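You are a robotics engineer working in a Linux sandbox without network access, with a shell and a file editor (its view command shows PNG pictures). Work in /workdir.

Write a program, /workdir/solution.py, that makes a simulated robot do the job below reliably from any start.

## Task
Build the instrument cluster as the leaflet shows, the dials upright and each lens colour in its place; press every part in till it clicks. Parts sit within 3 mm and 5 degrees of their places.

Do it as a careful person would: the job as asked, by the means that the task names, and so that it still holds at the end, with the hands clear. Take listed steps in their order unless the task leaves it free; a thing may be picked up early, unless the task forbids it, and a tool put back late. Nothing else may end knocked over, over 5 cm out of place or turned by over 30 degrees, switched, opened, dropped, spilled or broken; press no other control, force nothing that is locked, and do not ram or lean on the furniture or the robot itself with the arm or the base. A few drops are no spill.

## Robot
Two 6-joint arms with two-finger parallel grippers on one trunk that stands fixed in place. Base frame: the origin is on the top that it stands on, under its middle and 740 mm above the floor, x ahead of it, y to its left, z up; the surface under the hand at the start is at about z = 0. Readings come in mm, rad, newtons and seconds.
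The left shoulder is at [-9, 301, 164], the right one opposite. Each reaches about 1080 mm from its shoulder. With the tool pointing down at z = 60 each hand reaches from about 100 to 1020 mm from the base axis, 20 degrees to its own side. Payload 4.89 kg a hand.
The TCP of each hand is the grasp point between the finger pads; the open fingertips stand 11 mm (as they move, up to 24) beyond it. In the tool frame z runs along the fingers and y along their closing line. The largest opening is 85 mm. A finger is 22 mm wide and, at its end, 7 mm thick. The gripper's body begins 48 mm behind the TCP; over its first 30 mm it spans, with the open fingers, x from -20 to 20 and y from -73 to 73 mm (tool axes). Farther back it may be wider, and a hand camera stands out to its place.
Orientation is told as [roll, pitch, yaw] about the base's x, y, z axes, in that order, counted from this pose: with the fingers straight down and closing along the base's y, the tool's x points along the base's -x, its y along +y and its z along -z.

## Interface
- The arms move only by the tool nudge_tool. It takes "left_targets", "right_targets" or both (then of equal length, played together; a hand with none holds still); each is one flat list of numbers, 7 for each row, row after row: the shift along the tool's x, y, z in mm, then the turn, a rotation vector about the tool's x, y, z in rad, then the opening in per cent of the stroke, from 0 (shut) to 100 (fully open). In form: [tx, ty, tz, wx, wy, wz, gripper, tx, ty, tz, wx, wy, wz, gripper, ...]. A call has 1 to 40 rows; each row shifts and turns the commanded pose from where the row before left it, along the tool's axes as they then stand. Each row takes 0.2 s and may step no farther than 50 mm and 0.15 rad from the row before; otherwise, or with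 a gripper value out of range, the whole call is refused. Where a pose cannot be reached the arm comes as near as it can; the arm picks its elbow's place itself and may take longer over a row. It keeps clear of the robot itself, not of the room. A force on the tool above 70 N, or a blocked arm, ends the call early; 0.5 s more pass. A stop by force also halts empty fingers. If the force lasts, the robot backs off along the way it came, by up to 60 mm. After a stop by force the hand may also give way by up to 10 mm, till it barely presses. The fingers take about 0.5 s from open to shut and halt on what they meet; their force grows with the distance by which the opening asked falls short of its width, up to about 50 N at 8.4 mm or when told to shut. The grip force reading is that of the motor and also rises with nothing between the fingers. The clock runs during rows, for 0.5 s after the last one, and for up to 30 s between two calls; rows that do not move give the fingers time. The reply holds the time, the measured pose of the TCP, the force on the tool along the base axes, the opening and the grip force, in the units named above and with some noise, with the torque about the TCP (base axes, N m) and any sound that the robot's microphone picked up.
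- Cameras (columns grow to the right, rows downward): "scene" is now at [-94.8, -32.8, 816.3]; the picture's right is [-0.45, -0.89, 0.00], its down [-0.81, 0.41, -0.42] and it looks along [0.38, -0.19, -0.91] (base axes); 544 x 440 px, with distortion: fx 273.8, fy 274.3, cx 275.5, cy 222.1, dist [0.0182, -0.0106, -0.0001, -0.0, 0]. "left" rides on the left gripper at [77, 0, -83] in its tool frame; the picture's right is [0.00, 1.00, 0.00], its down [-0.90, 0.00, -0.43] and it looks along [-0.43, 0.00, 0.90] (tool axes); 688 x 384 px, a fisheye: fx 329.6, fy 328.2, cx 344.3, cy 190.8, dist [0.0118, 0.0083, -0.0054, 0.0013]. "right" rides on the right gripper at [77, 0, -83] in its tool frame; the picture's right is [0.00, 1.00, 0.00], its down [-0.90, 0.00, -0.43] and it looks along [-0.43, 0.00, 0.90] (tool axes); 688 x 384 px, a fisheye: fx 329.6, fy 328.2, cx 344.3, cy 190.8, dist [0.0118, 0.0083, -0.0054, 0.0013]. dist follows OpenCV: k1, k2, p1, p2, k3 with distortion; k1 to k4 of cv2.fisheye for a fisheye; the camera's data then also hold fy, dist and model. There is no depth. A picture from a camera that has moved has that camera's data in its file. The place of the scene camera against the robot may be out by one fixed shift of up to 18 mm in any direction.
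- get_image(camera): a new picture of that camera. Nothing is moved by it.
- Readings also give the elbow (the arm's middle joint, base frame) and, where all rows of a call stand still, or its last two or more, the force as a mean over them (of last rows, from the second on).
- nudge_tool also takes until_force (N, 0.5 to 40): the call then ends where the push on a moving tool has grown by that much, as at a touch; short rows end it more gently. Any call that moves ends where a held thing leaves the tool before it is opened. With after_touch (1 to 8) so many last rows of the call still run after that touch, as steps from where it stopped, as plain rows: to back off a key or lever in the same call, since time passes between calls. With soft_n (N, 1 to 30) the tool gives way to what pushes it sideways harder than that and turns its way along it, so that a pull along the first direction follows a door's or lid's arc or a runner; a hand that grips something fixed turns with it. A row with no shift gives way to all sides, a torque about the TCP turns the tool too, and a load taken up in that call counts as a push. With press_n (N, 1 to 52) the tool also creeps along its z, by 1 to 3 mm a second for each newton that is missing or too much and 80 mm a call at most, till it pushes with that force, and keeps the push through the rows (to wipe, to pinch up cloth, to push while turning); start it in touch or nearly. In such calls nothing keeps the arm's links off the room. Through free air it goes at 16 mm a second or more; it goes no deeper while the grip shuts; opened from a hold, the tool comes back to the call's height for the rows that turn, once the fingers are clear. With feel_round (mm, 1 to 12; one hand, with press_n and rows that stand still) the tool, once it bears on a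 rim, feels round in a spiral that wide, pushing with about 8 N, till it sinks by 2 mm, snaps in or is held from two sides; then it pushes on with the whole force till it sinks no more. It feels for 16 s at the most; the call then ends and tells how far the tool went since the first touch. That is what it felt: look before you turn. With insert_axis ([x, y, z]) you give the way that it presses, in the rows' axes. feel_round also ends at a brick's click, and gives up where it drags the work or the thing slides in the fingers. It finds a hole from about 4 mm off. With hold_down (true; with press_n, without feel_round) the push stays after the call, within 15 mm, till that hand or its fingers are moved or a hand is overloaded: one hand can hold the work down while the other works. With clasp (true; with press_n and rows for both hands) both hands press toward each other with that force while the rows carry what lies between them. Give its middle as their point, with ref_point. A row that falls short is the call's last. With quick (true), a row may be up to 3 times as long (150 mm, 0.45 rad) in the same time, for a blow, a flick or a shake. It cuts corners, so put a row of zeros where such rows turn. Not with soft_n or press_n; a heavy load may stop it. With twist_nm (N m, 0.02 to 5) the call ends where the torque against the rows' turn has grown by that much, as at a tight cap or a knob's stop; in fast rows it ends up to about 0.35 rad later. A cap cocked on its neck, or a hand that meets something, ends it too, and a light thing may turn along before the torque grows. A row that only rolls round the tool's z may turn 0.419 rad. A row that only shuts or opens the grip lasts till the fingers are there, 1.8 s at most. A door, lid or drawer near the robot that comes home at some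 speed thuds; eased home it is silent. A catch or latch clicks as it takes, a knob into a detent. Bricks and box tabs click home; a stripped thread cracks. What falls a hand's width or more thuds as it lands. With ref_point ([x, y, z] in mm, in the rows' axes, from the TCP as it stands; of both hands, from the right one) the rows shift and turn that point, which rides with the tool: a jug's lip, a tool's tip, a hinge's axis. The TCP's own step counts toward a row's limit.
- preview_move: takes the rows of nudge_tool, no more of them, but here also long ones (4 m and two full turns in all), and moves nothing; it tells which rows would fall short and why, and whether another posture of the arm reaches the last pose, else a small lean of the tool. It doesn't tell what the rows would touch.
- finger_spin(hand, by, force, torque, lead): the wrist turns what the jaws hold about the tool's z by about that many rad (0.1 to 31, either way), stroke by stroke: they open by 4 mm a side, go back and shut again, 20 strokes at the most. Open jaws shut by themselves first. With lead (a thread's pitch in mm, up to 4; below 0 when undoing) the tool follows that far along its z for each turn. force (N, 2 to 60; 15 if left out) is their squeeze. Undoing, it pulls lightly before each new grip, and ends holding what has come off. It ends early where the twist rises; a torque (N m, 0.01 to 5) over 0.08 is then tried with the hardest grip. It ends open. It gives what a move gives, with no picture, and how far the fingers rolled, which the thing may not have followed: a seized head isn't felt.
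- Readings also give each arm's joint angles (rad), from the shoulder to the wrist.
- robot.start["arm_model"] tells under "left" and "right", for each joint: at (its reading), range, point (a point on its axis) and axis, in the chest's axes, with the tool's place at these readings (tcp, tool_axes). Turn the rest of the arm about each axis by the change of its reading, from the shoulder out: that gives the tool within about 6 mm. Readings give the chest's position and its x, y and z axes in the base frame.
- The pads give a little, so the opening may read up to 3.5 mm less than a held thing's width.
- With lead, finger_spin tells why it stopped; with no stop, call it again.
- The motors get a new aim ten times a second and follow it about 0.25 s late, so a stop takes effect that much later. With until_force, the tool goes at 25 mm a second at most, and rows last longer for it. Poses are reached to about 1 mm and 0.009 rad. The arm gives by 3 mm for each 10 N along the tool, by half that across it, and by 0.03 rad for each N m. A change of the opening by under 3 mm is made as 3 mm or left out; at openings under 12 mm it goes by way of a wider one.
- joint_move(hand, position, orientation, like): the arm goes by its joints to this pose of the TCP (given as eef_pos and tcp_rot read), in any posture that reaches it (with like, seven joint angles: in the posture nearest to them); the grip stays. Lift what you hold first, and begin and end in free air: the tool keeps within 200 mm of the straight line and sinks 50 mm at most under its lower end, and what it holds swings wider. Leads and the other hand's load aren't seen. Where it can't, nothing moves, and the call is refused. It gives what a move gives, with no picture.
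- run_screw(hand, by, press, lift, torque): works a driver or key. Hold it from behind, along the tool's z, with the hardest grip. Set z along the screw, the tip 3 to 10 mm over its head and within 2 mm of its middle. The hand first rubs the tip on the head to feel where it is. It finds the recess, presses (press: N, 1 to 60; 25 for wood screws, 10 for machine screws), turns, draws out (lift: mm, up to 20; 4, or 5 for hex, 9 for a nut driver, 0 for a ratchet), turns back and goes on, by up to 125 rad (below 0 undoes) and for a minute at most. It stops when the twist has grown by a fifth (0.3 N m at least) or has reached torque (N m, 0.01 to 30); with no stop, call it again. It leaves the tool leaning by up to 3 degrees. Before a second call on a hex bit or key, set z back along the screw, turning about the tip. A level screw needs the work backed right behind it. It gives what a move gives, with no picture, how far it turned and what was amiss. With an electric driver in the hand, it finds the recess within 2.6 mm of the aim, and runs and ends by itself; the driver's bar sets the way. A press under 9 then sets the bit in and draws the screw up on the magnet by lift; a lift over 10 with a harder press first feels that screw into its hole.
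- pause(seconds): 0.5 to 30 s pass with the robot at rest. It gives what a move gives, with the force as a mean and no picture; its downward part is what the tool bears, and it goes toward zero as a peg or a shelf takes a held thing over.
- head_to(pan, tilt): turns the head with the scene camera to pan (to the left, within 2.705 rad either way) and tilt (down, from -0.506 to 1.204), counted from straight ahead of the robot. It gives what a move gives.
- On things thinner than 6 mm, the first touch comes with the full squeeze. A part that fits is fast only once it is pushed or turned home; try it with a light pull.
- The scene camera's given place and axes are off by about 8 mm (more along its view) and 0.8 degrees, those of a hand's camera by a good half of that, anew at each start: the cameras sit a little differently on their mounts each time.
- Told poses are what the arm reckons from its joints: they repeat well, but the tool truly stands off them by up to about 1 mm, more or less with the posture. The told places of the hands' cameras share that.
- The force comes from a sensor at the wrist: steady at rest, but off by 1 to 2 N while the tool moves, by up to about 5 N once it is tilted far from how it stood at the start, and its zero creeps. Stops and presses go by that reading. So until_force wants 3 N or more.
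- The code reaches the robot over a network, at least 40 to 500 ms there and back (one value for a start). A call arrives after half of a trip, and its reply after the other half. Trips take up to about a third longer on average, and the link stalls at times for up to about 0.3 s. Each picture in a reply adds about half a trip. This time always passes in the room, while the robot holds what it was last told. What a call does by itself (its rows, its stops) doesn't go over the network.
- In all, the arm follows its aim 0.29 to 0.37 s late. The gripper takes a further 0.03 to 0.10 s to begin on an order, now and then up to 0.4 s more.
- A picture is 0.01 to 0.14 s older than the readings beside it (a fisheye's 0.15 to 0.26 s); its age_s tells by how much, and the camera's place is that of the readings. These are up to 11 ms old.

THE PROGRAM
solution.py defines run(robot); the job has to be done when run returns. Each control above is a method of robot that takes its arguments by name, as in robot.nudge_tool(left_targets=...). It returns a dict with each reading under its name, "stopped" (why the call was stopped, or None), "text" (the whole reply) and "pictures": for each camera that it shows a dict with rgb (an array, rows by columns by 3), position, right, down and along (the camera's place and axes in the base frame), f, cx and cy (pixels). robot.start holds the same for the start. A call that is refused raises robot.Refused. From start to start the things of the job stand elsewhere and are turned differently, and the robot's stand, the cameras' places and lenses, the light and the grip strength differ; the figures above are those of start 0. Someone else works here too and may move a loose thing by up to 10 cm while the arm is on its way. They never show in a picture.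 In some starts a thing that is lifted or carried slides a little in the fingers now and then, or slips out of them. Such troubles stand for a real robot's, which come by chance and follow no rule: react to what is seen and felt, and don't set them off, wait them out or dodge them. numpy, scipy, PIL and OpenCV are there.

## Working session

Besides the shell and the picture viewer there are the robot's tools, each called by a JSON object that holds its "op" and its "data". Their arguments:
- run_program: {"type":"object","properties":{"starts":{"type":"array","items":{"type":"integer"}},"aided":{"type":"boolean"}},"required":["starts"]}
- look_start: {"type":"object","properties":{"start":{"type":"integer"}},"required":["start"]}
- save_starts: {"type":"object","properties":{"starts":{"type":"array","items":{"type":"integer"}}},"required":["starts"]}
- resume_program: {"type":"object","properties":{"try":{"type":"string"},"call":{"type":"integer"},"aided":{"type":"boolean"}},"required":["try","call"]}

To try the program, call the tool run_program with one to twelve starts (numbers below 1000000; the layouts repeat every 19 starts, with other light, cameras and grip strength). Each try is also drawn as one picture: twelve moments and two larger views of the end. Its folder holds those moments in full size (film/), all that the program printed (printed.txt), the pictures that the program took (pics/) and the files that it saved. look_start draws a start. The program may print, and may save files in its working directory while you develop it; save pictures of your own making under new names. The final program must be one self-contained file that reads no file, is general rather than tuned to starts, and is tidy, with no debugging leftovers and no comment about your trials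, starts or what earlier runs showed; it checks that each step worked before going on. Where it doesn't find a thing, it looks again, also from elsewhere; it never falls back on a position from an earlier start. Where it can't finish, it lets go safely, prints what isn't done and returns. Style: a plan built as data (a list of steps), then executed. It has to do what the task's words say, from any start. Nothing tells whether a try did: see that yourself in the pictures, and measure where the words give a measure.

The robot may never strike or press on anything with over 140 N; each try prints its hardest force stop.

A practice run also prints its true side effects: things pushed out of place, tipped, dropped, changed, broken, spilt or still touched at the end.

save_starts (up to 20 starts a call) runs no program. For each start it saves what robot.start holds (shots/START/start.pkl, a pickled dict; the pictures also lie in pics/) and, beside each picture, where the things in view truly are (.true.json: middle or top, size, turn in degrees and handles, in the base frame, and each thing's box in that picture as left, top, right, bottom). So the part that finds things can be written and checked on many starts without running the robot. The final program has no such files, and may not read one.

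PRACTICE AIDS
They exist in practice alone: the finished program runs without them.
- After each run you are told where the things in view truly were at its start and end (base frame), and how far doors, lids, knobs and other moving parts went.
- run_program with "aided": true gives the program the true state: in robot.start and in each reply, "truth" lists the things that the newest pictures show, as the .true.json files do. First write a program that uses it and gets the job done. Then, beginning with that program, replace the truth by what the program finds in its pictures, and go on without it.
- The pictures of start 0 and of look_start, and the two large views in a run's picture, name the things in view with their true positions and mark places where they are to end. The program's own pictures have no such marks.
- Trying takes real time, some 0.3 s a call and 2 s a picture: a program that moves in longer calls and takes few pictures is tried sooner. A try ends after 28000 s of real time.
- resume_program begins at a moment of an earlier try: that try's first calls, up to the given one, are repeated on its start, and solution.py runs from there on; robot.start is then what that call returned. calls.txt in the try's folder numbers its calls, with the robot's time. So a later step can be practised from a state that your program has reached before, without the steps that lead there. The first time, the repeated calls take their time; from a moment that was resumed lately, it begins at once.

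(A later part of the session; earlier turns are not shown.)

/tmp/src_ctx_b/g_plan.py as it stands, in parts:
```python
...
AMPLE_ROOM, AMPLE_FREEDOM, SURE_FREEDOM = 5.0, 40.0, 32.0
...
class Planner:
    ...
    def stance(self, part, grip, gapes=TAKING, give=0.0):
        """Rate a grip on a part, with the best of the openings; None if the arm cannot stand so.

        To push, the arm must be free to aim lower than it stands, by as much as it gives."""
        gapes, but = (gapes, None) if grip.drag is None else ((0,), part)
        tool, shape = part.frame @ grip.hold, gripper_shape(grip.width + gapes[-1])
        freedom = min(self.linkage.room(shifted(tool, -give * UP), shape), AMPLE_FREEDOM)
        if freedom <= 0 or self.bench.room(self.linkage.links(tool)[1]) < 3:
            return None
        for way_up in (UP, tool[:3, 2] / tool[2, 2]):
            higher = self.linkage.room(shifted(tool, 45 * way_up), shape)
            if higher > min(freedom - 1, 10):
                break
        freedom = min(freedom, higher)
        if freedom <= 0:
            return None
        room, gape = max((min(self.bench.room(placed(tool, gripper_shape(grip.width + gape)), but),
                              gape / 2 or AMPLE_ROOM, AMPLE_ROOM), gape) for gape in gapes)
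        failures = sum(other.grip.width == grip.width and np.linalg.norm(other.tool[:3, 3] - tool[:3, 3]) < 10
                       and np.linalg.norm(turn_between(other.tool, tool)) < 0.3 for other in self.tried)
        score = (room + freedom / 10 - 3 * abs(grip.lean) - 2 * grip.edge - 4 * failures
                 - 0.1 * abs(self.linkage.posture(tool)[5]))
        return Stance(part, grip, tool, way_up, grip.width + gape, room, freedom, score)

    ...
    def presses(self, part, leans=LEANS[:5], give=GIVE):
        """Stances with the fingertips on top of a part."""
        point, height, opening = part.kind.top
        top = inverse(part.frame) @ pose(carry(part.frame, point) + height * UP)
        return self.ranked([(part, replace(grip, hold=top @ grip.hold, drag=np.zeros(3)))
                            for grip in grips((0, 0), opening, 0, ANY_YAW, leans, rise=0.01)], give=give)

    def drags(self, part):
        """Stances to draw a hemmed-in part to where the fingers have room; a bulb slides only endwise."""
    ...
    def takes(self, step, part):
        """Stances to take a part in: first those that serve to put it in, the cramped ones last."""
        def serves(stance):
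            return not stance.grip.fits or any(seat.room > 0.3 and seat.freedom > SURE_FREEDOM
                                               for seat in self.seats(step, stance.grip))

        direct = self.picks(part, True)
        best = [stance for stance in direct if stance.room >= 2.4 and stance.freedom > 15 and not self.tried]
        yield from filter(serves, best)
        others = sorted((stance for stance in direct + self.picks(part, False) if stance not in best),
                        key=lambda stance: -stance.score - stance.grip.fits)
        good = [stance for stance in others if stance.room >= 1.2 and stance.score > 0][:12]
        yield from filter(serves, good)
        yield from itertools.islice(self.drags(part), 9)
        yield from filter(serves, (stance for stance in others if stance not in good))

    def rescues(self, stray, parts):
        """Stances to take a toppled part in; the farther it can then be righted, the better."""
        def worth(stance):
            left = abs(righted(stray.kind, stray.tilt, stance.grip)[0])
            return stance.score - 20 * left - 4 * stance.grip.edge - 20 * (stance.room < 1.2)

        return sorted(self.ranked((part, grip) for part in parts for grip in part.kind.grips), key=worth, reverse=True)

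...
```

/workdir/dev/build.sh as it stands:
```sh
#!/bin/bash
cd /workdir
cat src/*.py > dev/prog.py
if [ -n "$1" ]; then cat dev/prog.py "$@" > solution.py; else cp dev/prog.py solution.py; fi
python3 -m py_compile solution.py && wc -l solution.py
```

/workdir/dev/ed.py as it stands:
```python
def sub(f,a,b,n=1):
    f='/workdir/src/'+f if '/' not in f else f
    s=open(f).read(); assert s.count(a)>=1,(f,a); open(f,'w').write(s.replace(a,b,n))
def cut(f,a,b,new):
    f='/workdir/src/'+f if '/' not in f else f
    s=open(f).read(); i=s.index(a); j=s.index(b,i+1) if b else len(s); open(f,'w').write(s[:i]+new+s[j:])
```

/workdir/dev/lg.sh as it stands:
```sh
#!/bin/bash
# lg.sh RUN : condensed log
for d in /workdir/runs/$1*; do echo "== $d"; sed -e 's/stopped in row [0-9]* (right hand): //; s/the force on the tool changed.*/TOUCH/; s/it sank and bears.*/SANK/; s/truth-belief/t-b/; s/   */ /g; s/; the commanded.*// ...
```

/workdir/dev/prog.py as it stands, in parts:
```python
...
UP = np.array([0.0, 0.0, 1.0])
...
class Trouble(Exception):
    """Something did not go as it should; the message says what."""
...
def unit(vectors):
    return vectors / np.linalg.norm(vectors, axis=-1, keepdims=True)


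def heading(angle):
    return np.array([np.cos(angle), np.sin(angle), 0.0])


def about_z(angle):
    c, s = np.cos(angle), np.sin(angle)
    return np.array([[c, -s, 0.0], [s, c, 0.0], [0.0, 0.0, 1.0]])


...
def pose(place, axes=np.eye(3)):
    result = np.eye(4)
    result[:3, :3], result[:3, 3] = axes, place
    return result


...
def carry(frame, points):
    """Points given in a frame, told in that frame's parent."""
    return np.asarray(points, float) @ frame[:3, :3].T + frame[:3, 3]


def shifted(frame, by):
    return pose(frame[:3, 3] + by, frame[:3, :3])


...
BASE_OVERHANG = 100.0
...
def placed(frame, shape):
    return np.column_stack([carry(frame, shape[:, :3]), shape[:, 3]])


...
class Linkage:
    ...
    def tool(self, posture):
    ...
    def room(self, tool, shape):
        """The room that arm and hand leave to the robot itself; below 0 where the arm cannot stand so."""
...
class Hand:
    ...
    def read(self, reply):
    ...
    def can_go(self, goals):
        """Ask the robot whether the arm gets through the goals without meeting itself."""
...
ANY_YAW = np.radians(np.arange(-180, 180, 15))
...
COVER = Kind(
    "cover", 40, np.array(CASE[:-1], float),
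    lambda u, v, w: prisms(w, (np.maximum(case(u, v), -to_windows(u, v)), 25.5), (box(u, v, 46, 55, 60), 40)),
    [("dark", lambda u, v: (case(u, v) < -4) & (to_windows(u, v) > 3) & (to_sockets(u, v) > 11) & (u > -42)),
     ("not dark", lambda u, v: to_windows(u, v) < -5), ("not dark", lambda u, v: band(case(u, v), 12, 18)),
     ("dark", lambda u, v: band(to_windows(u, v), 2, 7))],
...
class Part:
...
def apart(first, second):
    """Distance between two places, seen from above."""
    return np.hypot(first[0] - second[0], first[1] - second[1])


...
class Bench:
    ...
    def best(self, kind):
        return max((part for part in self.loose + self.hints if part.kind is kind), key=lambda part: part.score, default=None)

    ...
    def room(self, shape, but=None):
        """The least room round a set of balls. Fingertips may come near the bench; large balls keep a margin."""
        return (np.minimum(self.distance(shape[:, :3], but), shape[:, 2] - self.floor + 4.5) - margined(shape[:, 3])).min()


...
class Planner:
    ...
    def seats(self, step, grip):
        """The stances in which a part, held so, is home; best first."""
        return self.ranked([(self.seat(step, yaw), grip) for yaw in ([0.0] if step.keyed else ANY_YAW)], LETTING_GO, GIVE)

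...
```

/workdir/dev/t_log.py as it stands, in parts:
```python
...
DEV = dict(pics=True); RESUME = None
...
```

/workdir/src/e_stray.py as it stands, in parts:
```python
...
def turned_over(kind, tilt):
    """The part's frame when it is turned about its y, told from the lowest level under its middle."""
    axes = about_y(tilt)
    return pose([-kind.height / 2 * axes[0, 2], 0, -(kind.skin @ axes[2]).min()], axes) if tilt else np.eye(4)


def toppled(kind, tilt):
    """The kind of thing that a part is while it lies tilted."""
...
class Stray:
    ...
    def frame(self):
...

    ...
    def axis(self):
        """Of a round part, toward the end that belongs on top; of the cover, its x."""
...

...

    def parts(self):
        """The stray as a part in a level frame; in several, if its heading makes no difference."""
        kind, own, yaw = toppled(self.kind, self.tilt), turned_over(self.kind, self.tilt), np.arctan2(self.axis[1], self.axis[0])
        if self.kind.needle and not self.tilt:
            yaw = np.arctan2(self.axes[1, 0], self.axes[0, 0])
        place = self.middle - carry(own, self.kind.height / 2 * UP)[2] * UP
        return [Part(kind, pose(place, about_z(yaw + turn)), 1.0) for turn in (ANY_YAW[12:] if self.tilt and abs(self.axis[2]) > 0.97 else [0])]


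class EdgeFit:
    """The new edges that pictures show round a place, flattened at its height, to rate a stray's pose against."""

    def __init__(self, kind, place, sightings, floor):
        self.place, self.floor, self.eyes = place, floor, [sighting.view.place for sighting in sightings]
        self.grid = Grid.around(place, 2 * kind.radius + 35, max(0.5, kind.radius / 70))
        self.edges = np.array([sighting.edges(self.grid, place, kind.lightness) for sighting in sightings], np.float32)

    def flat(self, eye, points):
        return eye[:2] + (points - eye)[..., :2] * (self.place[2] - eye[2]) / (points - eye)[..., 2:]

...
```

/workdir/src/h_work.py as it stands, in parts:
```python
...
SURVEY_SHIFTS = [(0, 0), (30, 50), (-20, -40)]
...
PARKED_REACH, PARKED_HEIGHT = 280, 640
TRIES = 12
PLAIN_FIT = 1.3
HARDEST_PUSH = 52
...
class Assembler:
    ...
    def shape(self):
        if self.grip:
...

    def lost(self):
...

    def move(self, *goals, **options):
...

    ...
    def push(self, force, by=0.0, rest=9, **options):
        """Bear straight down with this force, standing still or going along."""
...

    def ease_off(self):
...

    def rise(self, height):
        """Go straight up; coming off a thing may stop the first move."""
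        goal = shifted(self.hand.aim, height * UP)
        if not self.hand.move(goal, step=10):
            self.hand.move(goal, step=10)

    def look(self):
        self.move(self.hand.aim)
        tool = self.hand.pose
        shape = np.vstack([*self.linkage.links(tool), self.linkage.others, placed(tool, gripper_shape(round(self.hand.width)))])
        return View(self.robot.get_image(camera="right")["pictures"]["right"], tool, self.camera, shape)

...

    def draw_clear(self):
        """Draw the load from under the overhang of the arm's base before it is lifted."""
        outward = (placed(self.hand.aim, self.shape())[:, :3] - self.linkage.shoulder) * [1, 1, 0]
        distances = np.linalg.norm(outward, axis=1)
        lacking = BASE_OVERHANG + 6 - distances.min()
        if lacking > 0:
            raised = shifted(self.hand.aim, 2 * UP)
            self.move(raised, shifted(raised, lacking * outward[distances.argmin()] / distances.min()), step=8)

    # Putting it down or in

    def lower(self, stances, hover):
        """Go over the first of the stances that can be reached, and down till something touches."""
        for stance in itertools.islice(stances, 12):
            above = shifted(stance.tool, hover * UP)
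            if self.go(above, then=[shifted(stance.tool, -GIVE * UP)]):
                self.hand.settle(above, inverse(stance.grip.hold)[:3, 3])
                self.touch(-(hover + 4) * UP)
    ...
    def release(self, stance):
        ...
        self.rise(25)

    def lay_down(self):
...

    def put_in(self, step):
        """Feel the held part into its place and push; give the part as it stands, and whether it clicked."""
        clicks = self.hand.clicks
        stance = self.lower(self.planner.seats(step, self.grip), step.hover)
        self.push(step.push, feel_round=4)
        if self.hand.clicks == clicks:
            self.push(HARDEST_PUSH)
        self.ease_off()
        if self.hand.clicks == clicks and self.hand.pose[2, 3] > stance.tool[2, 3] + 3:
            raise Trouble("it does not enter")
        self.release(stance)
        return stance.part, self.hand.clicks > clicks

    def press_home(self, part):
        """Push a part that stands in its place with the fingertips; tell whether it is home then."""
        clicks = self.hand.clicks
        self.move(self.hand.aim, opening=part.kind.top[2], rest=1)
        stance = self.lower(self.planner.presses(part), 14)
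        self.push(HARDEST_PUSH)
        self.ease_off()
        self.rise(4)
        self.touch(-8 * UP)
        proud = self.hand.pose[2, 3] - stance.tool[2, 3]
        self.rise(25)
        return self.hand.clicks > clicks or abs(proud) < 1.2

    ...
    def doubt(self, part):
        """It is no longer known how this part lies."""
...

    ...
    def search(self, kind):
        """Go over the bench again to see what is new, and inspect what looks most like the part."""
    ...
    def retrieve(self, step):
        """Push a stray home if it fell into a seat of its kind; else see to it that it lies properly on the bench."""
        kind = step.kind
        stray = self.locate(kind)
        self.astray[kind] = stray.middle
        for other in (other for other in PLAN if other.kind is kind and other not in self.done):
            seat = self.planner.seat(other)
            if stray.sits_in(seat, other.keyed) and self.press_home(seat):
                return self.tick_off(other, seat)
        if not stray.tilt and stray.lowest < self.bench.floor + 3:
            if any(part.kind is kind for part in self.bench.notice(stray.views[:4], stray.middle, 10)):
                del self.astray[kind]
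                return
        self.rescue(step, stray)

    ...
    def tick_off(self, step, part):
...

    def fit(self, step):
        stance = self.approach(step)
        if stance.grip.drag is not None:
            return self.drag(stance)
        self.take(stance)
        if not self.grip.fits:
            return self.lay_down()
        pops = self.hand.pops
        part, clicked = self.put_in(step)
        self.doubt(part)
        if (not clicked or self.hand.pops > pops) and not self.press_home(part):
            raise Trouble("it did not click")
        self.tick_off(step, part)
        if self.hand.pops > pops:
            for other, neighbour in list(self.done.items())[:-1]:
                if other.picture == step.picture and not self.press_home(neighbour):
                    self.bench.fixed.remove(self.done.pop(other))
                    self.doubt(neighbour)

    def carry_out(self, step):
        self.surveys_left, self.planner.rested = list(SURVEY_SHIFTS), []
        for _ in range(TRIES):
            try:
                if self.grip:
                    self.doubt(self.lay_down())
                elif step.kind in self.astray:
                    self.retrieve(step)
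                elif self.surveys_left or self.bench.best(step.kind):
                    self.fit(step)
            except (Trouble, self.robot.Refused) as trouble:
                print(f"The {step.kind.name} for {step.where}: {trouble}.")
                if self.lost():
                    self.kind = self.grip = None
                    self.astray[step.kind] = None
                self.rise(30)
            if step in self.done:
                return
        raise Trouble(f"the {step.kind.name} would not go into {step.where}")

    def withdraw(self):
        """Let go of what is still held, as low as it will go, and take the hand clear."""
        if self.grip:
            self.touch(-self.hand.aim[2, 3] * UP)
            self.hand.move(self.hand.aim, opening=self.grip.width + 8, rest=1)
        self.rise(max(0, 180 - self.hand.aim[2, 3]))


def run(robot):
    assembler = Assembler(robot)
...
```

```bash
cd /workdir/dev; cat resume.sh; python - <<'EOF'
from ed import *
cut('e_stray.py','    def parts(self):','\n\nclass EdgeFit','''    def parts(self):
        """The stray as a part to be gripped; as several, if it stands on its head and so has no heading."""
        if not self.kind.profile:
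            return [Part(self.kind, self.frame, 1.0)]
        pointer = self.axes[:, 0] if self.kind.needle and not self.tilt else self.axis
        turns = ANY_YAW[ANY_YAW >= 0] if self.tilt and abs(self.axis[2]) > 0.97 else np.zeros(1)
        place = self.middle - carry(turned_over(self.kind, self.tilt), self.kind.height / 2 * UP)[2] * UP
        kind = toppled(self.kind, self.tilt)
        return [Part(kind, pose(place, about_z(yaw)), 1.0) for yaw in np.arctan2(pointer[1], pointer[0]) + turns]
''')
sub('h_work.py','if not stray.tilt and stray.lowest < self.bench.floor + 3:','if not stray.tilt and stray.frame[2, 3] < self.bench.floor + 3:')
cut('h_work.py','    def rise(self, height):','    def look(self):','''    def rise(self, height):
        """Go up: straight, or aslant where the arm would meet itself. Coming off a thing may stop the first move."""
        outward = unit((self.hand.aim[:3, 3] - self.linkage.shoulder) * [1, 1, 0])
        goals = [shifted(self.hand.aim, height * (UP + slant * outward)) for slant in (0, 0.2, 0.5)]
        goal = next((goal for goal in goals if self.hand.can_go([goal])), goals[0])
        if not self.hand.move(goal, step=10):
            self.hand.move(goal, step=10)

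''')
cut('h_work.py','    def draw_clear(self):','    # Putting it down','''    def draw_clear(self):
        """Bring the load from under the overhang of the arm's base, and the hand to where it can go straight up."""
        outward = (placed(self.hand.aim, self.shape())[:, :3] - self.linkage.shoulder) * [1, 1, 0]
        distances = np.linalg.norm(outward, axis=1)
        lacking = BASE_OVERHANG + 6 - distances.min()
        if lacking > 0:
            raised = shifted(self.hand.aim, 2 * UP)
            self.move(raised, shifted(raised, lacking * unit(outward[distances.argmin()])), step=8)
        if not self.hand.can_go([shifted(self.hand.aim, 45 * UP)]):
            self.rise(30)

''')
cut('h_work.py','    def put_in(self, step):','    def press_home','''    def put_in(self, step):
        """Feel the held part into its place and push; give the part as it stands, and whether it clicked."""
        clicks = self.hand.clicks
        stance = self.lower(self.planner.seats(step, self.grip), step.hover)
        self.push(step.push, feel_round=4)
        wandered = apart(self.hand.pose[:3, 3], stance.tool[:3, 3]) > 6.5
        if self.hand.clicks == clicks and not wandered:
            self.push(HARDEST_PUSH)
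        self.ease_off()
        if self.hand.clicks == clicks and (wandered or self.hand.pose[2, 3] > stance.tool[2, 3] + 3):
            raise Trouble("it does not enter")
        self.release(stance)
        return stance.part, self.hand.clicks > clicks

''')
EOF
./build.sh; cd ..; python - <<'EOF'
import re,glob
import numpy as np
# drift of feel_round in all logged runs: distance between the touch pose and the pose after feeling, with/without snap
rows=[]
for f in glob.glob('/workdir/runs/04[57]*/log.txt')+glob.glob('/workdir/runs/03[03]*/log.txt'):
    L=open(f).read().split('\n'); step=None
    for i,l in enumerate(L):
        if 'STEP' in l: step=l.split('STEP')[1].split()[0:2]
        if 'feel_round' in l and 'lowered' in L[i-1]:
            g=lambda s:np.array(re.search(r'\} \[([^\]]*)\]',s).group(1).split(),float)
            try: miss=np.array(re.search(r'miss \[([^\]]*)\]',L[i-1]).group(1).split(),float); d=g(l)-g(L[i-2])+miss
            except Exception: continue
            rows.append((np.hypot(*d[:2]),'snap' in l,'snap' in L[i+1],' '.join(step),f.split('/')[3]))
print(len(rows),sum(r[1] for r in rows))
for r in sorted(rows,reverse=True)[:12]: print('%.1f'%r[0],r[1:])
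EOF
```

```text
#!/bin/bash
# resume.sh RUN CALL [LASTSTEP] [extra file]
cd /workdir; python3 - "$@" <<'P'
import sys,glob,pickle,base64,zlib
d=sorted(glob.glob('runs/'+sys.argv[1]+'*'))[-1]; S=pickle.load(open(d+'/states.pkl','rb'))[int(sys.argv[2])]; S['n']=int(sys.argv[2]); S['dir']='/workdir/'+d; S['retaken']=int(sys.argv[1][:3])>34
st=pickle.load(open('shots/0/start.pkl','rb')); S['start']={k:st[k] for k in ('arm_model','chest position','chest axes')}
open('/tmp/res.py','w').write("import base64,zlib\nRESUME=pickle.loads(zlib.decompress(base64.b64decode(%r)))\n"%base64.b64encode(zlib.compress(pickle.dumps(S)))+("DEV['last']=%s\n"%sys.argv[3] if len(sys.argv)>3 else ''))
P
dev/build.sh dev/t_log.py /tmp/res.py $4
1849 solution.py
463 421
10.2 (False, False, 'cover the', '047_start95')
3.5 (True, False, 'bulb socket', '030_start75')
3.3 (True, False, 'bulb socket', '045_start93')
3.1 (True, False, 'bulb socket', '045_start93')
3.1 (False, True, 'bulb socket', '033_start89')
3.1 (True, False, 'bulb socket', '047_start102')
3.0 (False, False, 'speedometer the', '030_start72')
3.0 (True, False, 'bulb socket', '030_start79')
3.0 (True, False, 'bulb socket', '047_start101')
3.0 (True, False, 'bulb socket', '047_start105')
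3.0 (True, False, 'bulb socket', '030_start80')
2.9 (True, False, 'bulb socket', '047_start101')
```

```bash
cd /workdir; cat > /tmp/x.py <<'EOF'

def setup(A):
    A.bench.loose = [p for p in A.bench.loose if p.kind is not COVER]; A.astray[COVER] = None
    A.hand.aim = A.hand.pose; A.hand.opening = 0.0
DEV['setup'] = setup
EOF
dev/resume.sh 047_start95 284 10 /tmp/x.py
```

```text
1964 solution.py
```

{"op": "resume_program", "data": {"try": "047_start95", "call": 463, "aided": true}}

```text
start 95: the program ran to its end; ended at 1366 s after 216 calls; force stops 0; side effects: none; picture: runs/049_start95/film.png
truly, at the start (base frame, mm): warning bulb middle [368.0, 99.0, 6.0], turned -45.0 degrees; warning bulb middle [354.0, -319.0, 6.0], turned 156.0 degrees; warning bulb middle [412.0, -371.0, 6.0], turned 52.0 degrees; warning bulb middle [448.0, -488.0, 6.0], turned -88.0 degrees; warning bulb middle [399.0, -438.0, 6.0], turned 173.0 degrees; speedometer middle [99.0, -220.0, 13.0], turned 104.0 degrees; fuel gauge middle [254.0, -45.0, 13.0], turned -24.0 degrees; cluster cover middle [224.0, -412.0, 20.0], turned -90.0 degrees; large bezel middle [138.0, -1.0, 7.0], turned -162.0 degrees; small bezel middle [372.0, -30.0, 7.0], turned -131.0 degrees; orange lens middle [189.0, -70.0, 8.0], turned 28.0 degrees; green lens middle [381.0, -257.0, 8.0], turned -155.0 degrees; blue lens middle [369.0, -201.0, 8.0], turned 49.0 degrees; red lens middle [350.0, -465.0, 8.0], turned 76.0 degrees; orange lens middle [59.0, -290.0, 8.0], turned -147.0 degrees; leaflet middle [572.0, -141.0, 133.0], turned -87.0 degrees
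truly, at the end (base frame, mm): warning bulb middle [257.0, -205.0, 32.0], turned 59.0 degrees; warning bulb middle [257.0, -237.0, 32.0], turned 59.0 degrees; warning bulb middle [257.0, -173.0, 32.0], turned -18.0 degrees; warning bulb middle [257.0, -269.0, 32.0], turned 58.0 degrees; warning bulb middle [257.0, -141.0, 32.0], turned -73.0 degrees; speedometer middle [306.0, -170.0, 29.0], turned -90.0 degrees; fuel gauge middle [306.0, -247.0, 29.0], turned -90.0 degrees; cluster cover middle [289.0, -205.0, 42.0], turned -90.0 degrees; large bezel middle [304.0, -170.0, 50.0], turned 66.0 degrees; small bezel middle [304.0, -247.0, 50.0], turned -144.0 degrees; orange lens middle [189.0, -70.0, 8.0], turned 28.0 degrees; green lens middle [395.0, -262.0, 8.0], turned -163.0 degrees; blue lens middle [434.0, -236.0, 8.0], turned 48.0 degrees; red lens middle [350.0, -465.0, 8.0], turned 76.0 degrees; orange lens middle [59.0, -290.0, 8.0], turned -147.0 degrees; leaflet middle [572.0, -141.0, 133.0], turned -87.0 degrees
calls 500 clock 1366.0 cpu 39
```

```bash
cd /workdir; dev/lg.sh 049 | cut -c1-180 | head -50
```

```text
== /workdir/runs/049_start95
 284 0 STEP cover the housing
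 284 0 LOCATE cover cpu 2
 284 0 SEARCH cover
 381 1129 LOCATED cover [ 341. -224. 42.1] axis [ 0.86 -0.3 -0.42] tilt 0 score 4.6 TRUE {'centre': [340.0, -225.0, 40.0], 'yaw': -109.0, 'tilt': 24, 'foot_top_z': [0.0, 80.0]} cpu
 383 1141 rescue at [ 333 -222 24] az-15 lean0.00 w20 fit0 edge0 room5.0 free40
 388 1150 gripped 20.9
 391 1158 {'until_force': 5} [ 469.6 -419.9 41.2] F [-0. 1. 1.] w 20.9 [] TOUCH
 391 1158 lowered at [ 400 -400 1] az63 lean0.00 w20 fit0 edge0 room5.0 free40 miss [0.1 0.1 2.2]
 391 1158 release miss [-0. -0. 2.3] F [-0. 1. 1.]
 394 1161 RETRIEVED cover True
 394 1161 LOCATE cover cpu 30
 414 1196 LOCATED cover [ 399.4 -401.8 20.9] axis [0.48 0.88 0. ] tilt 0 score 5.7 TRUE {'centre': [400.0, -400.0, 20.0], 'yaw': -29.0, 'tilt': 0, 'foot_top_z': [0.0, 40.0]} cpu 33
 414 1196 RETRIEVED cover False
 418 1209 take at [ 400 -401 1] az60 lean0.00 w35 fit1 edge0 room5.0 free40 score 0.87
 423 1219 gripped 35.3
 430 1234 {'until_force': 5} [ 305.2 -211.4 70.4] F [-3. 1. -0.] w 35.3 [] TOUCH
 430 1234 lowered at [ 289 -205 22] az0 lean0.00 w35 fit1 edge0 room2.7 free40 miss [-0.4 -0.3 3.7]
 431 1243 {'press_n': 48, 'feel_round': 4} [ 304.7 -211.9 67.4] F [-1. 2. 3.] w 35.3 ['heard: snap'] SANK
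 432 1244 release miss [-0.5 -0.2 0.7] F [-0. 0. 0.]
 433 1246 {} [ 304.7 -211.8 67.5] F [0. 1. 1.] w 46.1 ['heard: pop'] 
 439 1255 {'until_force': 5} [ 304.7 -211. 72.3] F [-0. 1. 2.] w 0.0 ['heard: snap'] TOUCH
 439 1255 lowered at [ 289 -205 22] DRAG[0. 0. 0.] az15 lean0.00 w0 fit0 edge0 room5.0 free40 miss [-0. -0.2 0.8]
 440 1258 {'press_n': 52} [ 304.7 -210.9 72.2] F [-14. -4. 51.] w 0.0 [] 
 444 1264 {'until_force': 5} [ 302.9 -211.3 72.1] F [-0. 1. 1.] w 0.0 [] TOUCH
 446 1266 PRESS_HOME cover True
 462 1287 STEP large bezel the left window
 466 1293 take at [139 0 1] az-210 lean-0.15 w58 fit1 edge0 room5.0 free40 score 0.96
 471 1302 gripped 58.0
 476 1317 {'until_force': 5} [ 301.9 -169.8 73.8] F [1. 0. 2.] w 58.0 [] TOUCH
 476 1317 lowered at [ 305 -169 44] az14 lean-0.15 w58 fit1 edge0 room5.0 free40 miss [-0.2 0.3 1.2]
 477 1324 {'press_n': 45, 'feel_round': 4} [ 302.2 -170.3 69.4] F [-0. 0. 3.] w 57.6 ['heard: snap'] SANK
 478 1326 release miss [ 0.2 -0. -3.2] F [ 0. -0. 2.]
 481 1329 STEP small bezel the right window
 485 1334 take at [372 -30 1] az30 lean0.00 w48 fit1 edge0 room5.0 free40 score 0.95
 490 1343 gripped 48.1
 493 1352 {'until_force': 5} [ 304.7 -246.7 76.6] F [-0. 1. 1.] w 48.1 [] TOUCH
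 493 1352 lowered at [ 305 -246 44] az15 lean0.00 w48 fit1 edge0 room5.0 free40 miss [ 0. -0.1 3.5]
 494 1358 {'press_n': 45, 'feel_round': 4} [ 304.1 -246.9 69.9] F [0. 1. 2.] w 47.5 ['heard: snap'] SANK
 495 1359 release miss [-0.5 -0.3 -3.2] F [0. 1. 2.]
 500 1366 SAY calls 500 clock 1366.0 cpu 39
```

```bash
cd /workdir/dev; python - <<'EOF'
from ed import *
cut('h_work.py','        pops = self.hand.pops\n','    def withdraw(self):','''        part, clicked = self.put_in(step)
        self.doubt(part)
        if not clicked and not self.press_home(part):
            raise Trouble("it did not click")
        self.tick_off(step, part)

    def press_again(self):
        """Something was heard to pop out: push the parts within reach, newest first, until it has clicked again."""
        clicks_due, self.hand.pops = self.hand.clicks + self.hand.pops, 0
        for step, part in reversed(list(self.done.items())):
            if not self.press_home(part):
                self.bench.fixed.remove(self.done.pop(step))
                self.doubt(part)
                clicks_due -= 1
            if step.hides or self.hand.clicks >= clicks_due:
                return

    def carry_out(self, step):
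        """Work at a step, clearing up what goes wrong on the way, until its part is home."""
        self.surveys_left, self.planner.rested = list(SURVEY_SHIFTS), []
        for _ in range(TRIES):
            try:
                if self.grip:
                    self.doubt(self.lay_down())
                elif self.hand.pops:
                    self.press_again()
                elif step.kind in self.astray:
                    self.retrieve(step)
                elif self.surveys_left or self.bench.best(step.kind):
                    self.fit(step)
            except (Trouble, self.robot.Refused) as trouble:
                print(f"The {step.kind.name} for {step.where}: {trouble}.")
                if self.lost():
                    self.kind = self.grip = None
                    self.astray[step.kind] = None
                self.rise(30)
            if step in self.done and not self.hand.pops:
                return
        raise Trouble(f"the {step.kind.name} would not go into {step.where}")

''')
EOF
cd ..; for s in 101 106; do dev/lg.sh 047_start$s | grep -B4 -A3 "limit at 70" | cut -c1-150; done; grep -h -c "PRESS_HOME" runs/047*/log.txt | tr '\n' ' '; grep -h "pop" runs/04[57]*/log.txt runs/03[03]*/log.txt | cut -c1-120;  dev/resume.sh 047_start103 208 7
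```

```text
 266 498 {'press_n': 52} [ 353.2 -320.6 43.4] F [-14. -1. 50.] w 54.8 [] 
 267 500 release miss [-3. -2.2 -7. ] F [ 5. -1. 3.]
 276 516 {'until_force': 5} [ 354.6 -320.4 66.1] F [0. 0. 1.] w 36.9 [] TOUCH
 276 516 lowered at [ 354 -320 16] DRAG[0. 0. 0.] az0 lean0.00 w37 fit0 edge0 room5.0 free40 miss [ 0.2 -0.5 0.9]
 277 518 {'press_n': 52} [ 354.7 -320.6 65.1] F [ 2. -1. 3.] w 37.2 ['heard: snap'] the force on the tool passed its limit at 70 N (the readings are f
 280 521 {'until_force': 5} [ 354.6 -320.9 65.3] F [ 0. -0. 1.] w 37.2 [] TOUCH
 281 522 PRESS_HOME speedometer True
 281 522 STEP fuel gauge the right well
 373 884 {'until_force': 5} [ 352.2 -297.3 80. ] F [0. 0. 0.] w 36.8 [] TOUCH
 374 886 PRESS_HOME small bezel True
 384 904 {'until_force': 5} [ 353.7 -220.2 78.9] F [-1. -0. 1.] w 46.0 [] TOUCH
 384 904 lowered at [ 354 -220 44] DRAG[0. 0. 0.] az15 lean0.00 w46 fit0 edge0 room5.0 free40 miss [ 0.1 -0.3 -0.9]
 385 906 {'press_n': 52} [ 354.1 -219.8 78.7] F [-0. 0. 2.] w 45.6 [] the force on the tool passed its limit at 70 N (the readings are from after the 
 388 911 {'until_force': 5} [ 354. -220.4 78.9] F [-0. 0. 0.] w 45.2 [] TOUCH
 389 913 PRESS_HOME large bezel True
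 389 913 STEP green lens hole 2
1 1 0 1 1 2 1 0 2 0  580  1100     {} [ 304.7 -211.3   66.4] F [-0.  1.  0.] w 46.3 ['heard: pop'] 
 292   551     {} [ 354.4 -262.3   66.6] F [-0.  1. -0.] w 46.0 ['heard: pop'] 
 405   740     {} [ 354.2 -212.3   67.3] F [0. 0. 0.] w 45.9 ['heard: pop'] 
 288   622     {} [ 353.8 -260.8   65.9] F [-0.  0.  1.] w 46.4 ['heard: pop'] 
 293   581     {} [ 355.5 -260.8   66.7] F [-0.  0. -0.] w 46.0 ['heard: pop'] 
 362   862     {'press_n': 45, 'feel_round': 4} [ 353.6 -296.8   69.7] F [-0.  0. -2.] w 48.0 ['heard: snap, pop'] stopp
 296   679     {} [ 355.5 -261.6   66.8] F [-0.  0. -1.] w 46.4 ['heard: pop'] 
 299   548     {} [ 353.7 -221.1   44.7] F [7. 3. 2.] w 55.5 ['heard: pop'] 
 342   639     {} [ 354.6 -262.4   66.6] F [-0. -0. -0.] w 46.5 ['heard: pop'] 
 337   610     {} [ 304.2 -212.    66.3] F [-0.  0.  0.] w 47.3 ['heard: pop'] 
 342   680     {} [ 303.6 -411.3   65.6] F [6. 0. 4.] w 35.2 ['heard: pop'] 
1967 solution.py
```

{"op": "resume_program", "data": {"try": "047_start103", "call": 208, "aided": true}}

```text
start 103: the program ran to its end; ended at 691 s after 162 calls; force stops 0; side effects: none; picture: runs/050_start103/film.png
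truly, at the start (base frame, mm): warning bulb middle [450.0, -268.0, 6.0], turned -133.0 degrees; warning bulb middle [250.0, -333.0, 6.0], turned 77.0 degrees; warning bulb middle [329.0, -65.0, 6.0], turned -62.0 degrees; warning bulb middle [179.0, -308.0, 6.0], turned 164.0 degrees; speedometer middle [210.0, -85.0, 13.0], turned -179.0 degrees; fuel gauge middle [440.0, 12.0, 13.0], turned 13.0 degrees; cluster cover middle [211.0, -461.0, 20.0], turned -125.0 degrees; large bezel middle [110.0, -19.0, 7.0], turned 40.0 degrees; small bezel middle [414.0, -86.0, 7.0], turned 152.0 degrees; orange lens middle [153.0, -223.0, 8.0], turned -123.0 degrees; green lens middle [443.0, -379.0, 8.0], turned 109.0 degrees; blue lens middle [252.0, -229.0, 8.0], turned -13.0 degrees; red lens middle [383.0, -494.0, 8.0], turned -39.0 degrees; orange lens middle [422.0, -437.0, 8.0], turned 14.0 degrees; clutch spring middle [285.0, -741.0, 12.0], turned -90.0 degrees; clutch spring middle [337.0, -741.0, 12.0], turned -90.0 degrees
truly, at the end (base frame, mm): warning bulb middle [307.0, -223.0, 32.0], turned 59.0 degrees; warning bulb middle [307.0, -255.0, 32.0], turned 59.0 degrees; warning bulb middle [307.0, -191.0, 32.0], turned -120.0 degrees; warning bulb middle [307.0, -319.0, 32.0], turned 59.0 degrees; warning bulb middle [307.0, -287.0, 32.0], turned 60.0 degrees; speedometer middle [356.0, -220.0, 29.0], turned -89.0 degrees; fuel gauge middle [356.0, -297.0, 29.0], turned -90.0 degrees; cluster cover middle [211.0, -461.0, 20.0], turned -125.0 degrees; large bezel middle [110.0, -19.0, 7.0], turned 40.0 degrees; small bezel middle [414.0, -86.0, 7.0], turned 152.0 degrees; orange lens middle [153.0, -223.0, 8.0], turned -123.0 degrees; green lens middle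 [443.0, -379.0, 8.0], turned 109.0 degrees; blue lens middle [252.0, -229.0, 8.0], turned -13.0 degrees; red lens middle [383.0, -494.0, 8.0], turned -39.0 degrees; orange lens middle [422.0, -437.0, 8.0], turned 14.0 degrees; leaflet middle [599.0, -245.0, 133.0], turned -90.0 degrees
calls 370 clock 690.7 cpu 20
```

```bash
cd /workdir; dev/lg.sh 050 | cut -c1-150 | head -40
```

```text
== /workdir/runs/050_start103
 208 0 STEP bulb socket 1
 209 0 preview: right hand would fall short: row 29 (row 29: the arm would meet the robot's body; short by 39.0 mm and 0.0 rad; no clear posture r
 210 0 preview: right hand would fall short: row 29 (row 29: the arm would meet the robot's body; short by 39.0 mm and 0.0 rad; no clear posture r
   (3 previews)
 215 416 take at [ 250 -333 1] DRAG[ 3. 12. 0.] az72 lean0.30 w0 fit0 edge0 room5.0 free40 score 0.97
 219 424 {'press_n': 8} [ 251.4 -329.9 37.8] F [-0. -2. 7.] w 0.0 [] 
 220 426 {'press_n': 8} [ 253.7 -318.3 35.5] F [ 0. -1. 5.] w 0.0 [] 
 228 436 preview: right hand would fall short: row 7 (row 7: the arm would meet the robot's body; short by 38.0 mm and 0.0 rad; no clear posture rea
 229 436 preview: right hand would fall short: row 7 (row 7: the arm would meet the robot's body; short by 38.0 mm and 0.0 rad; no clear posture rea
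   (3 previews)
 234 444 take at [ 251 -332 1] DRAG[ 3. 12. 0.] az-104 lean-0.30 w0 fit0 edge0 room5.0 free40 score 0.90
 238 452 {'press_n': 8} [ 251.3 -329.3 37.9] F [-0. -1. 6.] w 0.0 [] 
 239 454 {'press_n': 8} [ 254.2 -317.9 35.2] F [ 0. -2. 4.] w 0.0 [] 
 247 463 preview: right hand would fall short: row 7 (row 7: the arm would meet the robot's body; short by 39.0 mm and 0.0 rad; no clear posture rea
 248 463 preview: right hand would fall short: row 7 (row 7: the arm would meet the robot's body; short by 39.0 mm and 0.0 rad; no clear posture rea
   (3 previews)
 253 473 take at [ 250 -333 1] DRAG[ 3. 12. 0.] az89 lean0.45 w0 fit0 edge0 room5.0 free40 score 0.95
 257 480 {'press_n': 8} [ 251.9 -327.3 37.9] F [ 0. -2. 7.] w 0.0 [] 
 258 482 {'press_n': 8} [ 254.3 -316.2 35.2] F [ 0. -1. 3.] w 0.0 [] 
 269 502 take at [ 247 -334 1] DRAG[ 8. 39. 0.] az-255 lean0.60 w0 fit0 edge0 room5.0 free40 score 0.95
 273 510 {'press_n': 8} [ 247.2 -323.4 37.8] F [ 0. -0. 7.] w 0.0 [] 
 274 514 {'press_n': 8} [ 255.7 -285.2 26. ] F [-0. -6. 7.] w 0.0 [] 
 285 529 take at [ 247 -337 1] az-10 lean0.30 w24 fit0 edge0 room2.3 free32 score 0.83
 296 543 gripped 24.1
 300 552 {'until_force': 5} [303. -78.5 29.4] F [-0. -2. 2.] w 24.1 [] TOUCH
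 300 552 lowered at [300 -80 1] az29 lean0.30 w24 fit0 edge0 room5.0 free40 miss [ 0.1 -0.1 0.2]
 300 552 release miss [-0.1 -0.1 0.2] F [-0. -2. 2.]
 307 562 take at [300 -79 1] az-239 lean1.05 w12 fit1 edge0 room5.0 free40 score 0.96
 312 569 gripped 11.9
 319 582 {'until_force': 5} [ 311.5 -206.7 60.3] F [-2. 0. 1.] w 11.9 [] TOUCH
 319 582 lowered at [ 306 -185 33] az-255 lean1.05 w12 fit1 edge0 room2.2 free40 miss [0.1 0. 6.3]
 320 599 {'press_n': 42, 'feel_round': 4} [ 311. -208.1 54.1] F [ 0. 2. 10.] w 11.9 [] 
 321 602 {'press_n': 52} [ 311.4 -208.3 49.8] F [-9. -1. 53.] w 11.9 ['heard: snap'] 
 322 604 release miss [ 0. -0.5 -3.1] F [ 6. 13. 4.]
 325 607 STEP speedometer the left well
 329 614 take at [210 -83 1] az40 lean0.00 w55 fit1 edge0 room5.0 free40 score 0.93
 335 624 gripped 55.8
 339 633 {'until_force': 5} [ 354.2 -220.1 53.3] F [-0. -1. 1.] w 55.8 [] TOUCH
 339 633 lowered at [ 354 -220 17] az-229 lean0.00 w55 fit1 edge0 room5.0 free40 miss [ 0.3 -0.1 2.3]
```

```bash
cd /workdir; for d in runs/03[03]* runs/04[57]*; do echo -n "${d#runs/}:$(grep -o "snap" $d/log.txt | wc -l)-$(grep -o "pop" $d/log.txt | wc -l) "; done; echo; for s in $(grep -l "heard: pop" runs/03[03]*/log.txt runs/04[57]*/log.txt); do echo $s; grep -B2 -A5 "heard: pop" $s | grep -v "lowered\|STEP" | sed 's/stopped in row [0-9]* (right hand): //; s/   */ /g' | cut -c1-100 | head -6; done | head -60
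```

```text
030_start72:15-0 030_start73:15-0 030_start74:15-0 030_start75:16-1 030_start76:15-0 030_start77:11-0 030_start78:15-0 030_start79:15-0 030_start80:15-0 033_start100:15-0 033_start82:15-0 033_start83:10-0 033_start84:15-0 033_start85:9-0 033_start89:17-2 033_start90:16-1 033_start96:16-1 045_start87:15-0 045_start88:16-1 045_start91:15-0 045_start92:16-1 045_start93:16-1 045_start94:15-0 047_start101:15-0 047_start102:16-1 047_start103:4-0 047_start104:16-1 047_start105:15-0 047_start106:16-1 047_start95:7-0 047_start97:15-0 047_start98:15-0 047_start99:15-0 
runs/030_start75/log.txt
 294 676 {'press_n': 48, 'feel_round': 4} [ 355.5 -261.6 66.9] F [-0. 2. 1.] w 35.2 ['heard: snap'] 
 295 677 release miss [ 0.3 -0.4 0.5] F [-0. 2. -1.]
 296 679 {} [ 355.5 -261.6 66.8] F [-0. 0. -1.] w 46.4 ['heard: pop'] 
 301 687 {'until_force': 5} [ 354.9 -261. 72.5] F [-0. 1. 1.] w 0.0 ['heard: snap'] the force on the
 302 690 {'press_n': 52} [ 355. -261.1 72.4] F [-14. -1. 53.] w 0.0 [] 
 305 696 {'until_force': 5} [ 353.5 -261. 72.4] F [0. 0. 1.] w 0.0 [] the force on the tool changed 
runs/033_start89/log.txt
 297 543 {'press_n': 48, 'feel_round': 4} [ 354. -220.8 45.8] F [0. 0. 0.] w 55.5 [] it sank and bea
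 298 546 {'press_n': 52} [ 354. -220.9 44.6] F [-14. -3. 52.] w 55.5 ['heard: snap'] 
 299 548 {} [ 353.7 -221.1 44.7] F [7. 3. 2.] w 55.5 ['heard: pop'] 
 299 548 release miss [ 0.2 0.4 -4.9] F [7. 3. 2.]
 300 550 {} [ 353.7 -221.1 44.7] F [ 0. 0. -1.] w 66.5 ['heard: snap'] 
 308 564 {'until_force': 5} [ 353.6 -220.1 64.9] F [0. 0. 2.] w 37.2 [] the force on the tool change
runs/033_start90/log.txt
 335 607 {'press_n': 48, 'feel_round': 4} [ 304.3 -212. 66.3] F [-0. 2. 1.] w 35.4 ['heard: snap'] i
 336 608 release miss [-0.4 -0.1 0.5] F [-0. -1. -0.]
 337 610 {} [ 304.2 -212. 66.3] F [-0. 0. 0.] w 47.3 ['heard: pop'] 
 344 619 {'until_force': 5} [ 304.4 -211.2 71.9] F [0. 0. 1.] w 0.0 ['heard: snap'] the force on the
 345 622 {'press_n': 52} [ 304.3 -211.2 71.8] F [-14. -5. 51.] w 0.0 [] 
 348 626 {'until_force': 5} [ 302.1 -211.5 71.8] F [ 0. -0. 1.] w 0.0 [] the force on the tool chang
runs/033_start96/log.txt
 340 675 {'press_n': 48, 'feel_round': 4} [ 304.2 -411.5 65.7] F [-0. 1. 3.] w 35.2 [] it sank and b
 341 678 {'press_n': 52} [ 304.3 -411.6 65.2] F [-14. 6. 52.] w 35.2 ['heard: snap'] 
 342 680 {} [ 303.6 -411.3 65.6] F [6. 0. 4.] w 35.2 ['heard: pop'] 
 342 680 release miss [ 0. -0.3 0.8] F [6. 0. 4.]
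 354 701 {'until_force': 5} [ 304.2 -410.9 73. ] F [ 1. -0. 1.] w 0.0 [] the force on the tool chang
 355 704 {'press_n': 52} [ 304.5 -410.9 71.7] F [-15. 6. 52.] w 0.0 ['heard: snap'] 
runs/045_start88/log.txt
 578 1097 {'press_n': 48, 'feel_round': 4} [ 304.8 -211.3 66.4] F [-2. 0. 3.] w 35.3 ['heard: snap']
 579 1098 release miss [ 0.3 -0.4 0.7] F [-0. 2. 0.]
 580 1100 {} [ 304.7 -211.3 66.4] F [-0. 1. 0.] w 46.3 ['heard: pop'] 
 585 1108 {'until_force': 5} [ 303.6 -210.8 71.8] F [0. 1. 1.] w 0.0 [] the force on the tool change
 586 1111 {'press_n': 52} [ 303.5 -210.7 71.7] F [-13. -4. 53.] w 0.0 ['heard: snap'] 
 589 1115 {'until_force': 5} [ 302. -210.9 71.9] F [0. 1. 0.] w 0.0 [] the force on the tool changed
runs/045_start92/log.txt
 290 549 {'press_n': 48, 'feel_round': 4} [ 354.4 -262.3 66.6] F [ 2. -0. -2.] w 35.2 ['heard: snap'
 291 550 release miss [ 0.5 -0.1 0.9] F [-0. 2. -1.]
 292 551 {} [ 354.4 -262.3 66.6] F [-0. 1. -0.] w 46.0 ['heard: pop'] 
 298 559 {'until_force': 5} [ 354.6 -261.2 73.3] F [-0. 1. 1.] w 0.0 [] the force on the tool change
 299 561 {'press_n': 52} [ 355.5 -261. 72.1] F [-1. 1. 1.] w 0.0 ['heard: snap'] the force on the to
 302 564 {'until_force': 5} [ 355.3 -261.1 72.2] F [-0. 1. 0.] w 0.0 [] the force on the tool change
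runs/045_start93/log.txt
 403 738 {'press_n': 48, 'feel_round': 4} [ 354.3 -212.3 67.4] F [0. 1. 2.] w 35.3 ['heard: snap'] i
 404 739 release miss [0. 0. 0.7] F [ 0. -1. 0.]
 405 740 {} [ 354.2 -212.3 67.3] F [0. 0. 0.] w 45.9 ['heard: pop'] 
 414 752 {'until_force': 5} [ 353.9 -211.2 73.2] F [-0. 1. 2.] w 0.0 [] the force on the tool change
 415 755 {'press_n': 52} [ 353.4 -211.3 71.9] F [-14. -4. 52.] w 0.0 ['heard: snap'] 
 418 759 {'until_force': 5} [ 351.9 -211.2 72.1] F [0. 0. 1.] w 0.0 [] the force on the tool changed
runs/047_start102/log.txt
 286 620 {'press_n': 48, 'feel_round': 4} [ 353.9 -260.8 65.9] F [1. 2. 2.] w 35.1 ['heard: snap'] i
 287 621 release miss [ 0.1 -0.2 -0.2] F [-1. -2. 1.]
 288 622 {} [ 353.8 -260.8 65.9] F [-0. 0. 1.] w 46.4 ['heard: pop'] 
 293 631 {'until_force': 5} [ 354.3 -260.9 71.9] F [0. 1. 1.] w 0.0 ['heard: snap'] the force on the
 294 634 {'press_n': 52} [ 354.3 -260.9 71.8] F [-14. -2. 53.] w 0.0 [] 
 297 638 {'until_force': 5} [ 351.6 -261.2 72.1] F [0. 1. 1.] w 0.0 [] the force on the tool changed
runs/047_start104/log.txt
 291 578 {'press_n': 48, 'feel_round': 4} [ 355.5 -260.8 66.8] F [ 0. -1. 1.] w 35.3 ['heard: snap']
 292 579 release miss [0.6 0. 1. ] F [ 0. 2. -0.]
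 293 581 {} [ 355.5 -260.8 66.7] F [-0. 0. -0.] w 46.0 ['heard: pop'] 
```

```bash
cd /workdir/dev; python - <<'EOF'
from ed import *
cut('g_plan.py','        for way_up in (UP, tool[:3, 2] / tool[2, 2]):','        freedom = min(freedom, higher)','''        way_up, higher = UP, self.linkage.room(shifted(tool, 45 * UP), shape)
        if not give and higher < min(freedom - 1, SURE_FREEDOM):
            aslant = tool[:3, 2] / tool[2, 2]
            way_up, higher = max((way_up, higher), (aslant, self.linkage.room(shifted(tool, 45 * aslant), shape)),
                                 key=lambda pair: pair[1])
''')
cut('g_plan.py','        yield from itertools.islice(self.drags(part), 9)','    def rescues','''        drags = itertools.islice(self.drags(part), 9)
        cramped = filter(serves, (stance for stance in others if stance not in good))
        sticks = sum(stance.grip.drag is not None for stance in self.tried) > 1
        yield from itertools.chain(cramped, drags) if sticks else itertools.chain(drags, cramped)

''')
sub('g_plan.py','"""Stances to take a part in: first those that serve to put it in, the cramped ones last."""','''"""Stances to take a part in: first those that serve to put it in, then those that serve to move it.

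        Dragging is preferred to a cramped grip, unless the part has not followed."""''')
sub('h_work.py','''presses(part), 14)
        self.push(HARDEST_PUSH)
''','''presses(part), 14)
        self.push(0.6 * HARDEST_PUSH, rest=5)
        if self.hand.clicks == clicks:
            self.push(HARDEST_PUSH)
''')
sub('h_work.py','TRIES = 12','TRIES = 16')
EOF
./build.sh; ls /tmp/w2*.pkl /tmp/bench2*.pkl 2>/dev/null | wc -l; timeout 570 python d1.py $(seq 19 37)
```

```text
1864 solution.py
0multiprocessing.pool.RemoteTraceback: 
"""
Traceback (most recent call last):
  File "/workdir/dev/d1.py", line 15, in one
    b=world(s); pl=Planner(LK,b); at=aimed(np.r_[300,-250,330.],attitude(0,.25)); out=[]; t0=time.time()
  File "/workdir/dev/d1.py", line 9, in world
    V,tr,b=prep(s); pickle.dump((tr,b.floor,[p.frame for p in b.fixed]),open(f,'wb'))
           ~~~~^^^
  File "/workdir/dev/data.py", line 50, in prep
    o=pickle.load(open(prep_file(s),'rb')); m=Camera(); V=[mkview(x[0],x[1],m,round(x[3])) for x in o]; tr={}
                       ~~~~~~~~~^^^
  File "/workdir/dev/data.py", line 47, in prep_file
    return sorted(glob.glob(f'/workdir/runs/*_start{s}/prep.pkl'))[-1]
           ~~~~~~~~~~~~~~~~~~~~~~~~~~~~~~~~~~~~~~~~~~~~~~~~~~~~~~~^^^^
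IndexError: list index out of range
"""

The above exception was the direct cause of the following exception:

Traceback (most recent call last):
  File "/workdir/dev/d1.py", line 43, in <module>
    if __name__=='__main__': Pool(2).map(one,list(map(int,sys.argv[1:])),1)
                             ~~~~~~~~~~~^^^^^^^^^^^^^^^^^^^^^^^^^^^^^^^^^^^
IndexError: list index out of range
```

```bash
cd /workdir/dev; S=$(ls /tmp/w[0-9]*.pkl | sed 's/.*w\([0-9]*\).pkl/\1/' | tr '\n' ' '); echo $S; timeout 570 python d1.py $S | sed 's/bul/b/g; s/ora/o/g' | cut -c1-170
```

```text
38 39 40 41 42 43 44 45 46 47 48 49 50 51 52 53 54 55 56
39 6 b bF bF bF(r1.9) bF spe fue covF lar sma gre red o blu o(s1.0) [19. 37. 59. 74.]
38 9 bF bF bF bF bF spe fue covF lar sma gre red o blu oF [19. 27. 59. 74.]
40 8 bF b bF bF bF spe fue covF lar sma gre red o blu o [19. 37. 48. 74.]
41 8 bF b bF bF bF spe fue covF lar sma gre red o bluF o [19. 27. 59. 74.]
42 6 b bF b bF bF spe fue cov lar sma greF red o blu o [19. 27. 41. 74.]
43 7 b bD12F b bF bF spe fue cov lar sma gre red o bluF o [27. 37. 59. 74.]
44 7 bF b bF bF bF spe fue covF lar sma gre redF o blu o [19. 37. 43. 74.]
45 10 bF bF b bF bF spe fue cov larF sma greF redF o blu o [19. 27. 59. 74.]
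46 7 bF bF bF(r1.4) bF bF spe fue covF larF sma gre red o blu o [19. 37. 59. 74.]
47 7 bF b bF bF bF spe fue covF lar sma gre red o blu o [19. 37. 59. 74.]
48 7 b bF bF bF bF spe fue covF lar sma greF red o blu o [27. 37. 59. 74.]
49 11 bF b bF bF bF spe fue covF lar sma gre redF o blu o [19. 37. 59. 74.]
50 10 bF bF b bF bF speF fueF covFF lar sma gre redF o blu o [19. 27. 59. 74.]
51 9 bF bF bF bF bF spe fue cov lar sma greF red o blu o [19. 37. 37. 74.]
52 9 bF(r1.7) bF bF bF bF spe fue covF larF smaF gre red o blu o [19. 37. 59. 74.]
53 9 bF bF bF bF bF spe fue covF lar sma greF red o blu o [19. 27. 59. 74.]
54 11 bF bF bF b bF spe fue covF lar sma greF red o blu oF [26. 37. 59. 74.]
55 9 bF bF bF bF bF spe fue covF lar sma gre redF o blu o [19. 19. 41. 74.]
56 8 b bF bF b bF spe fue covF larF sma gre red o blu o [19. 27. 47. 74.]
```

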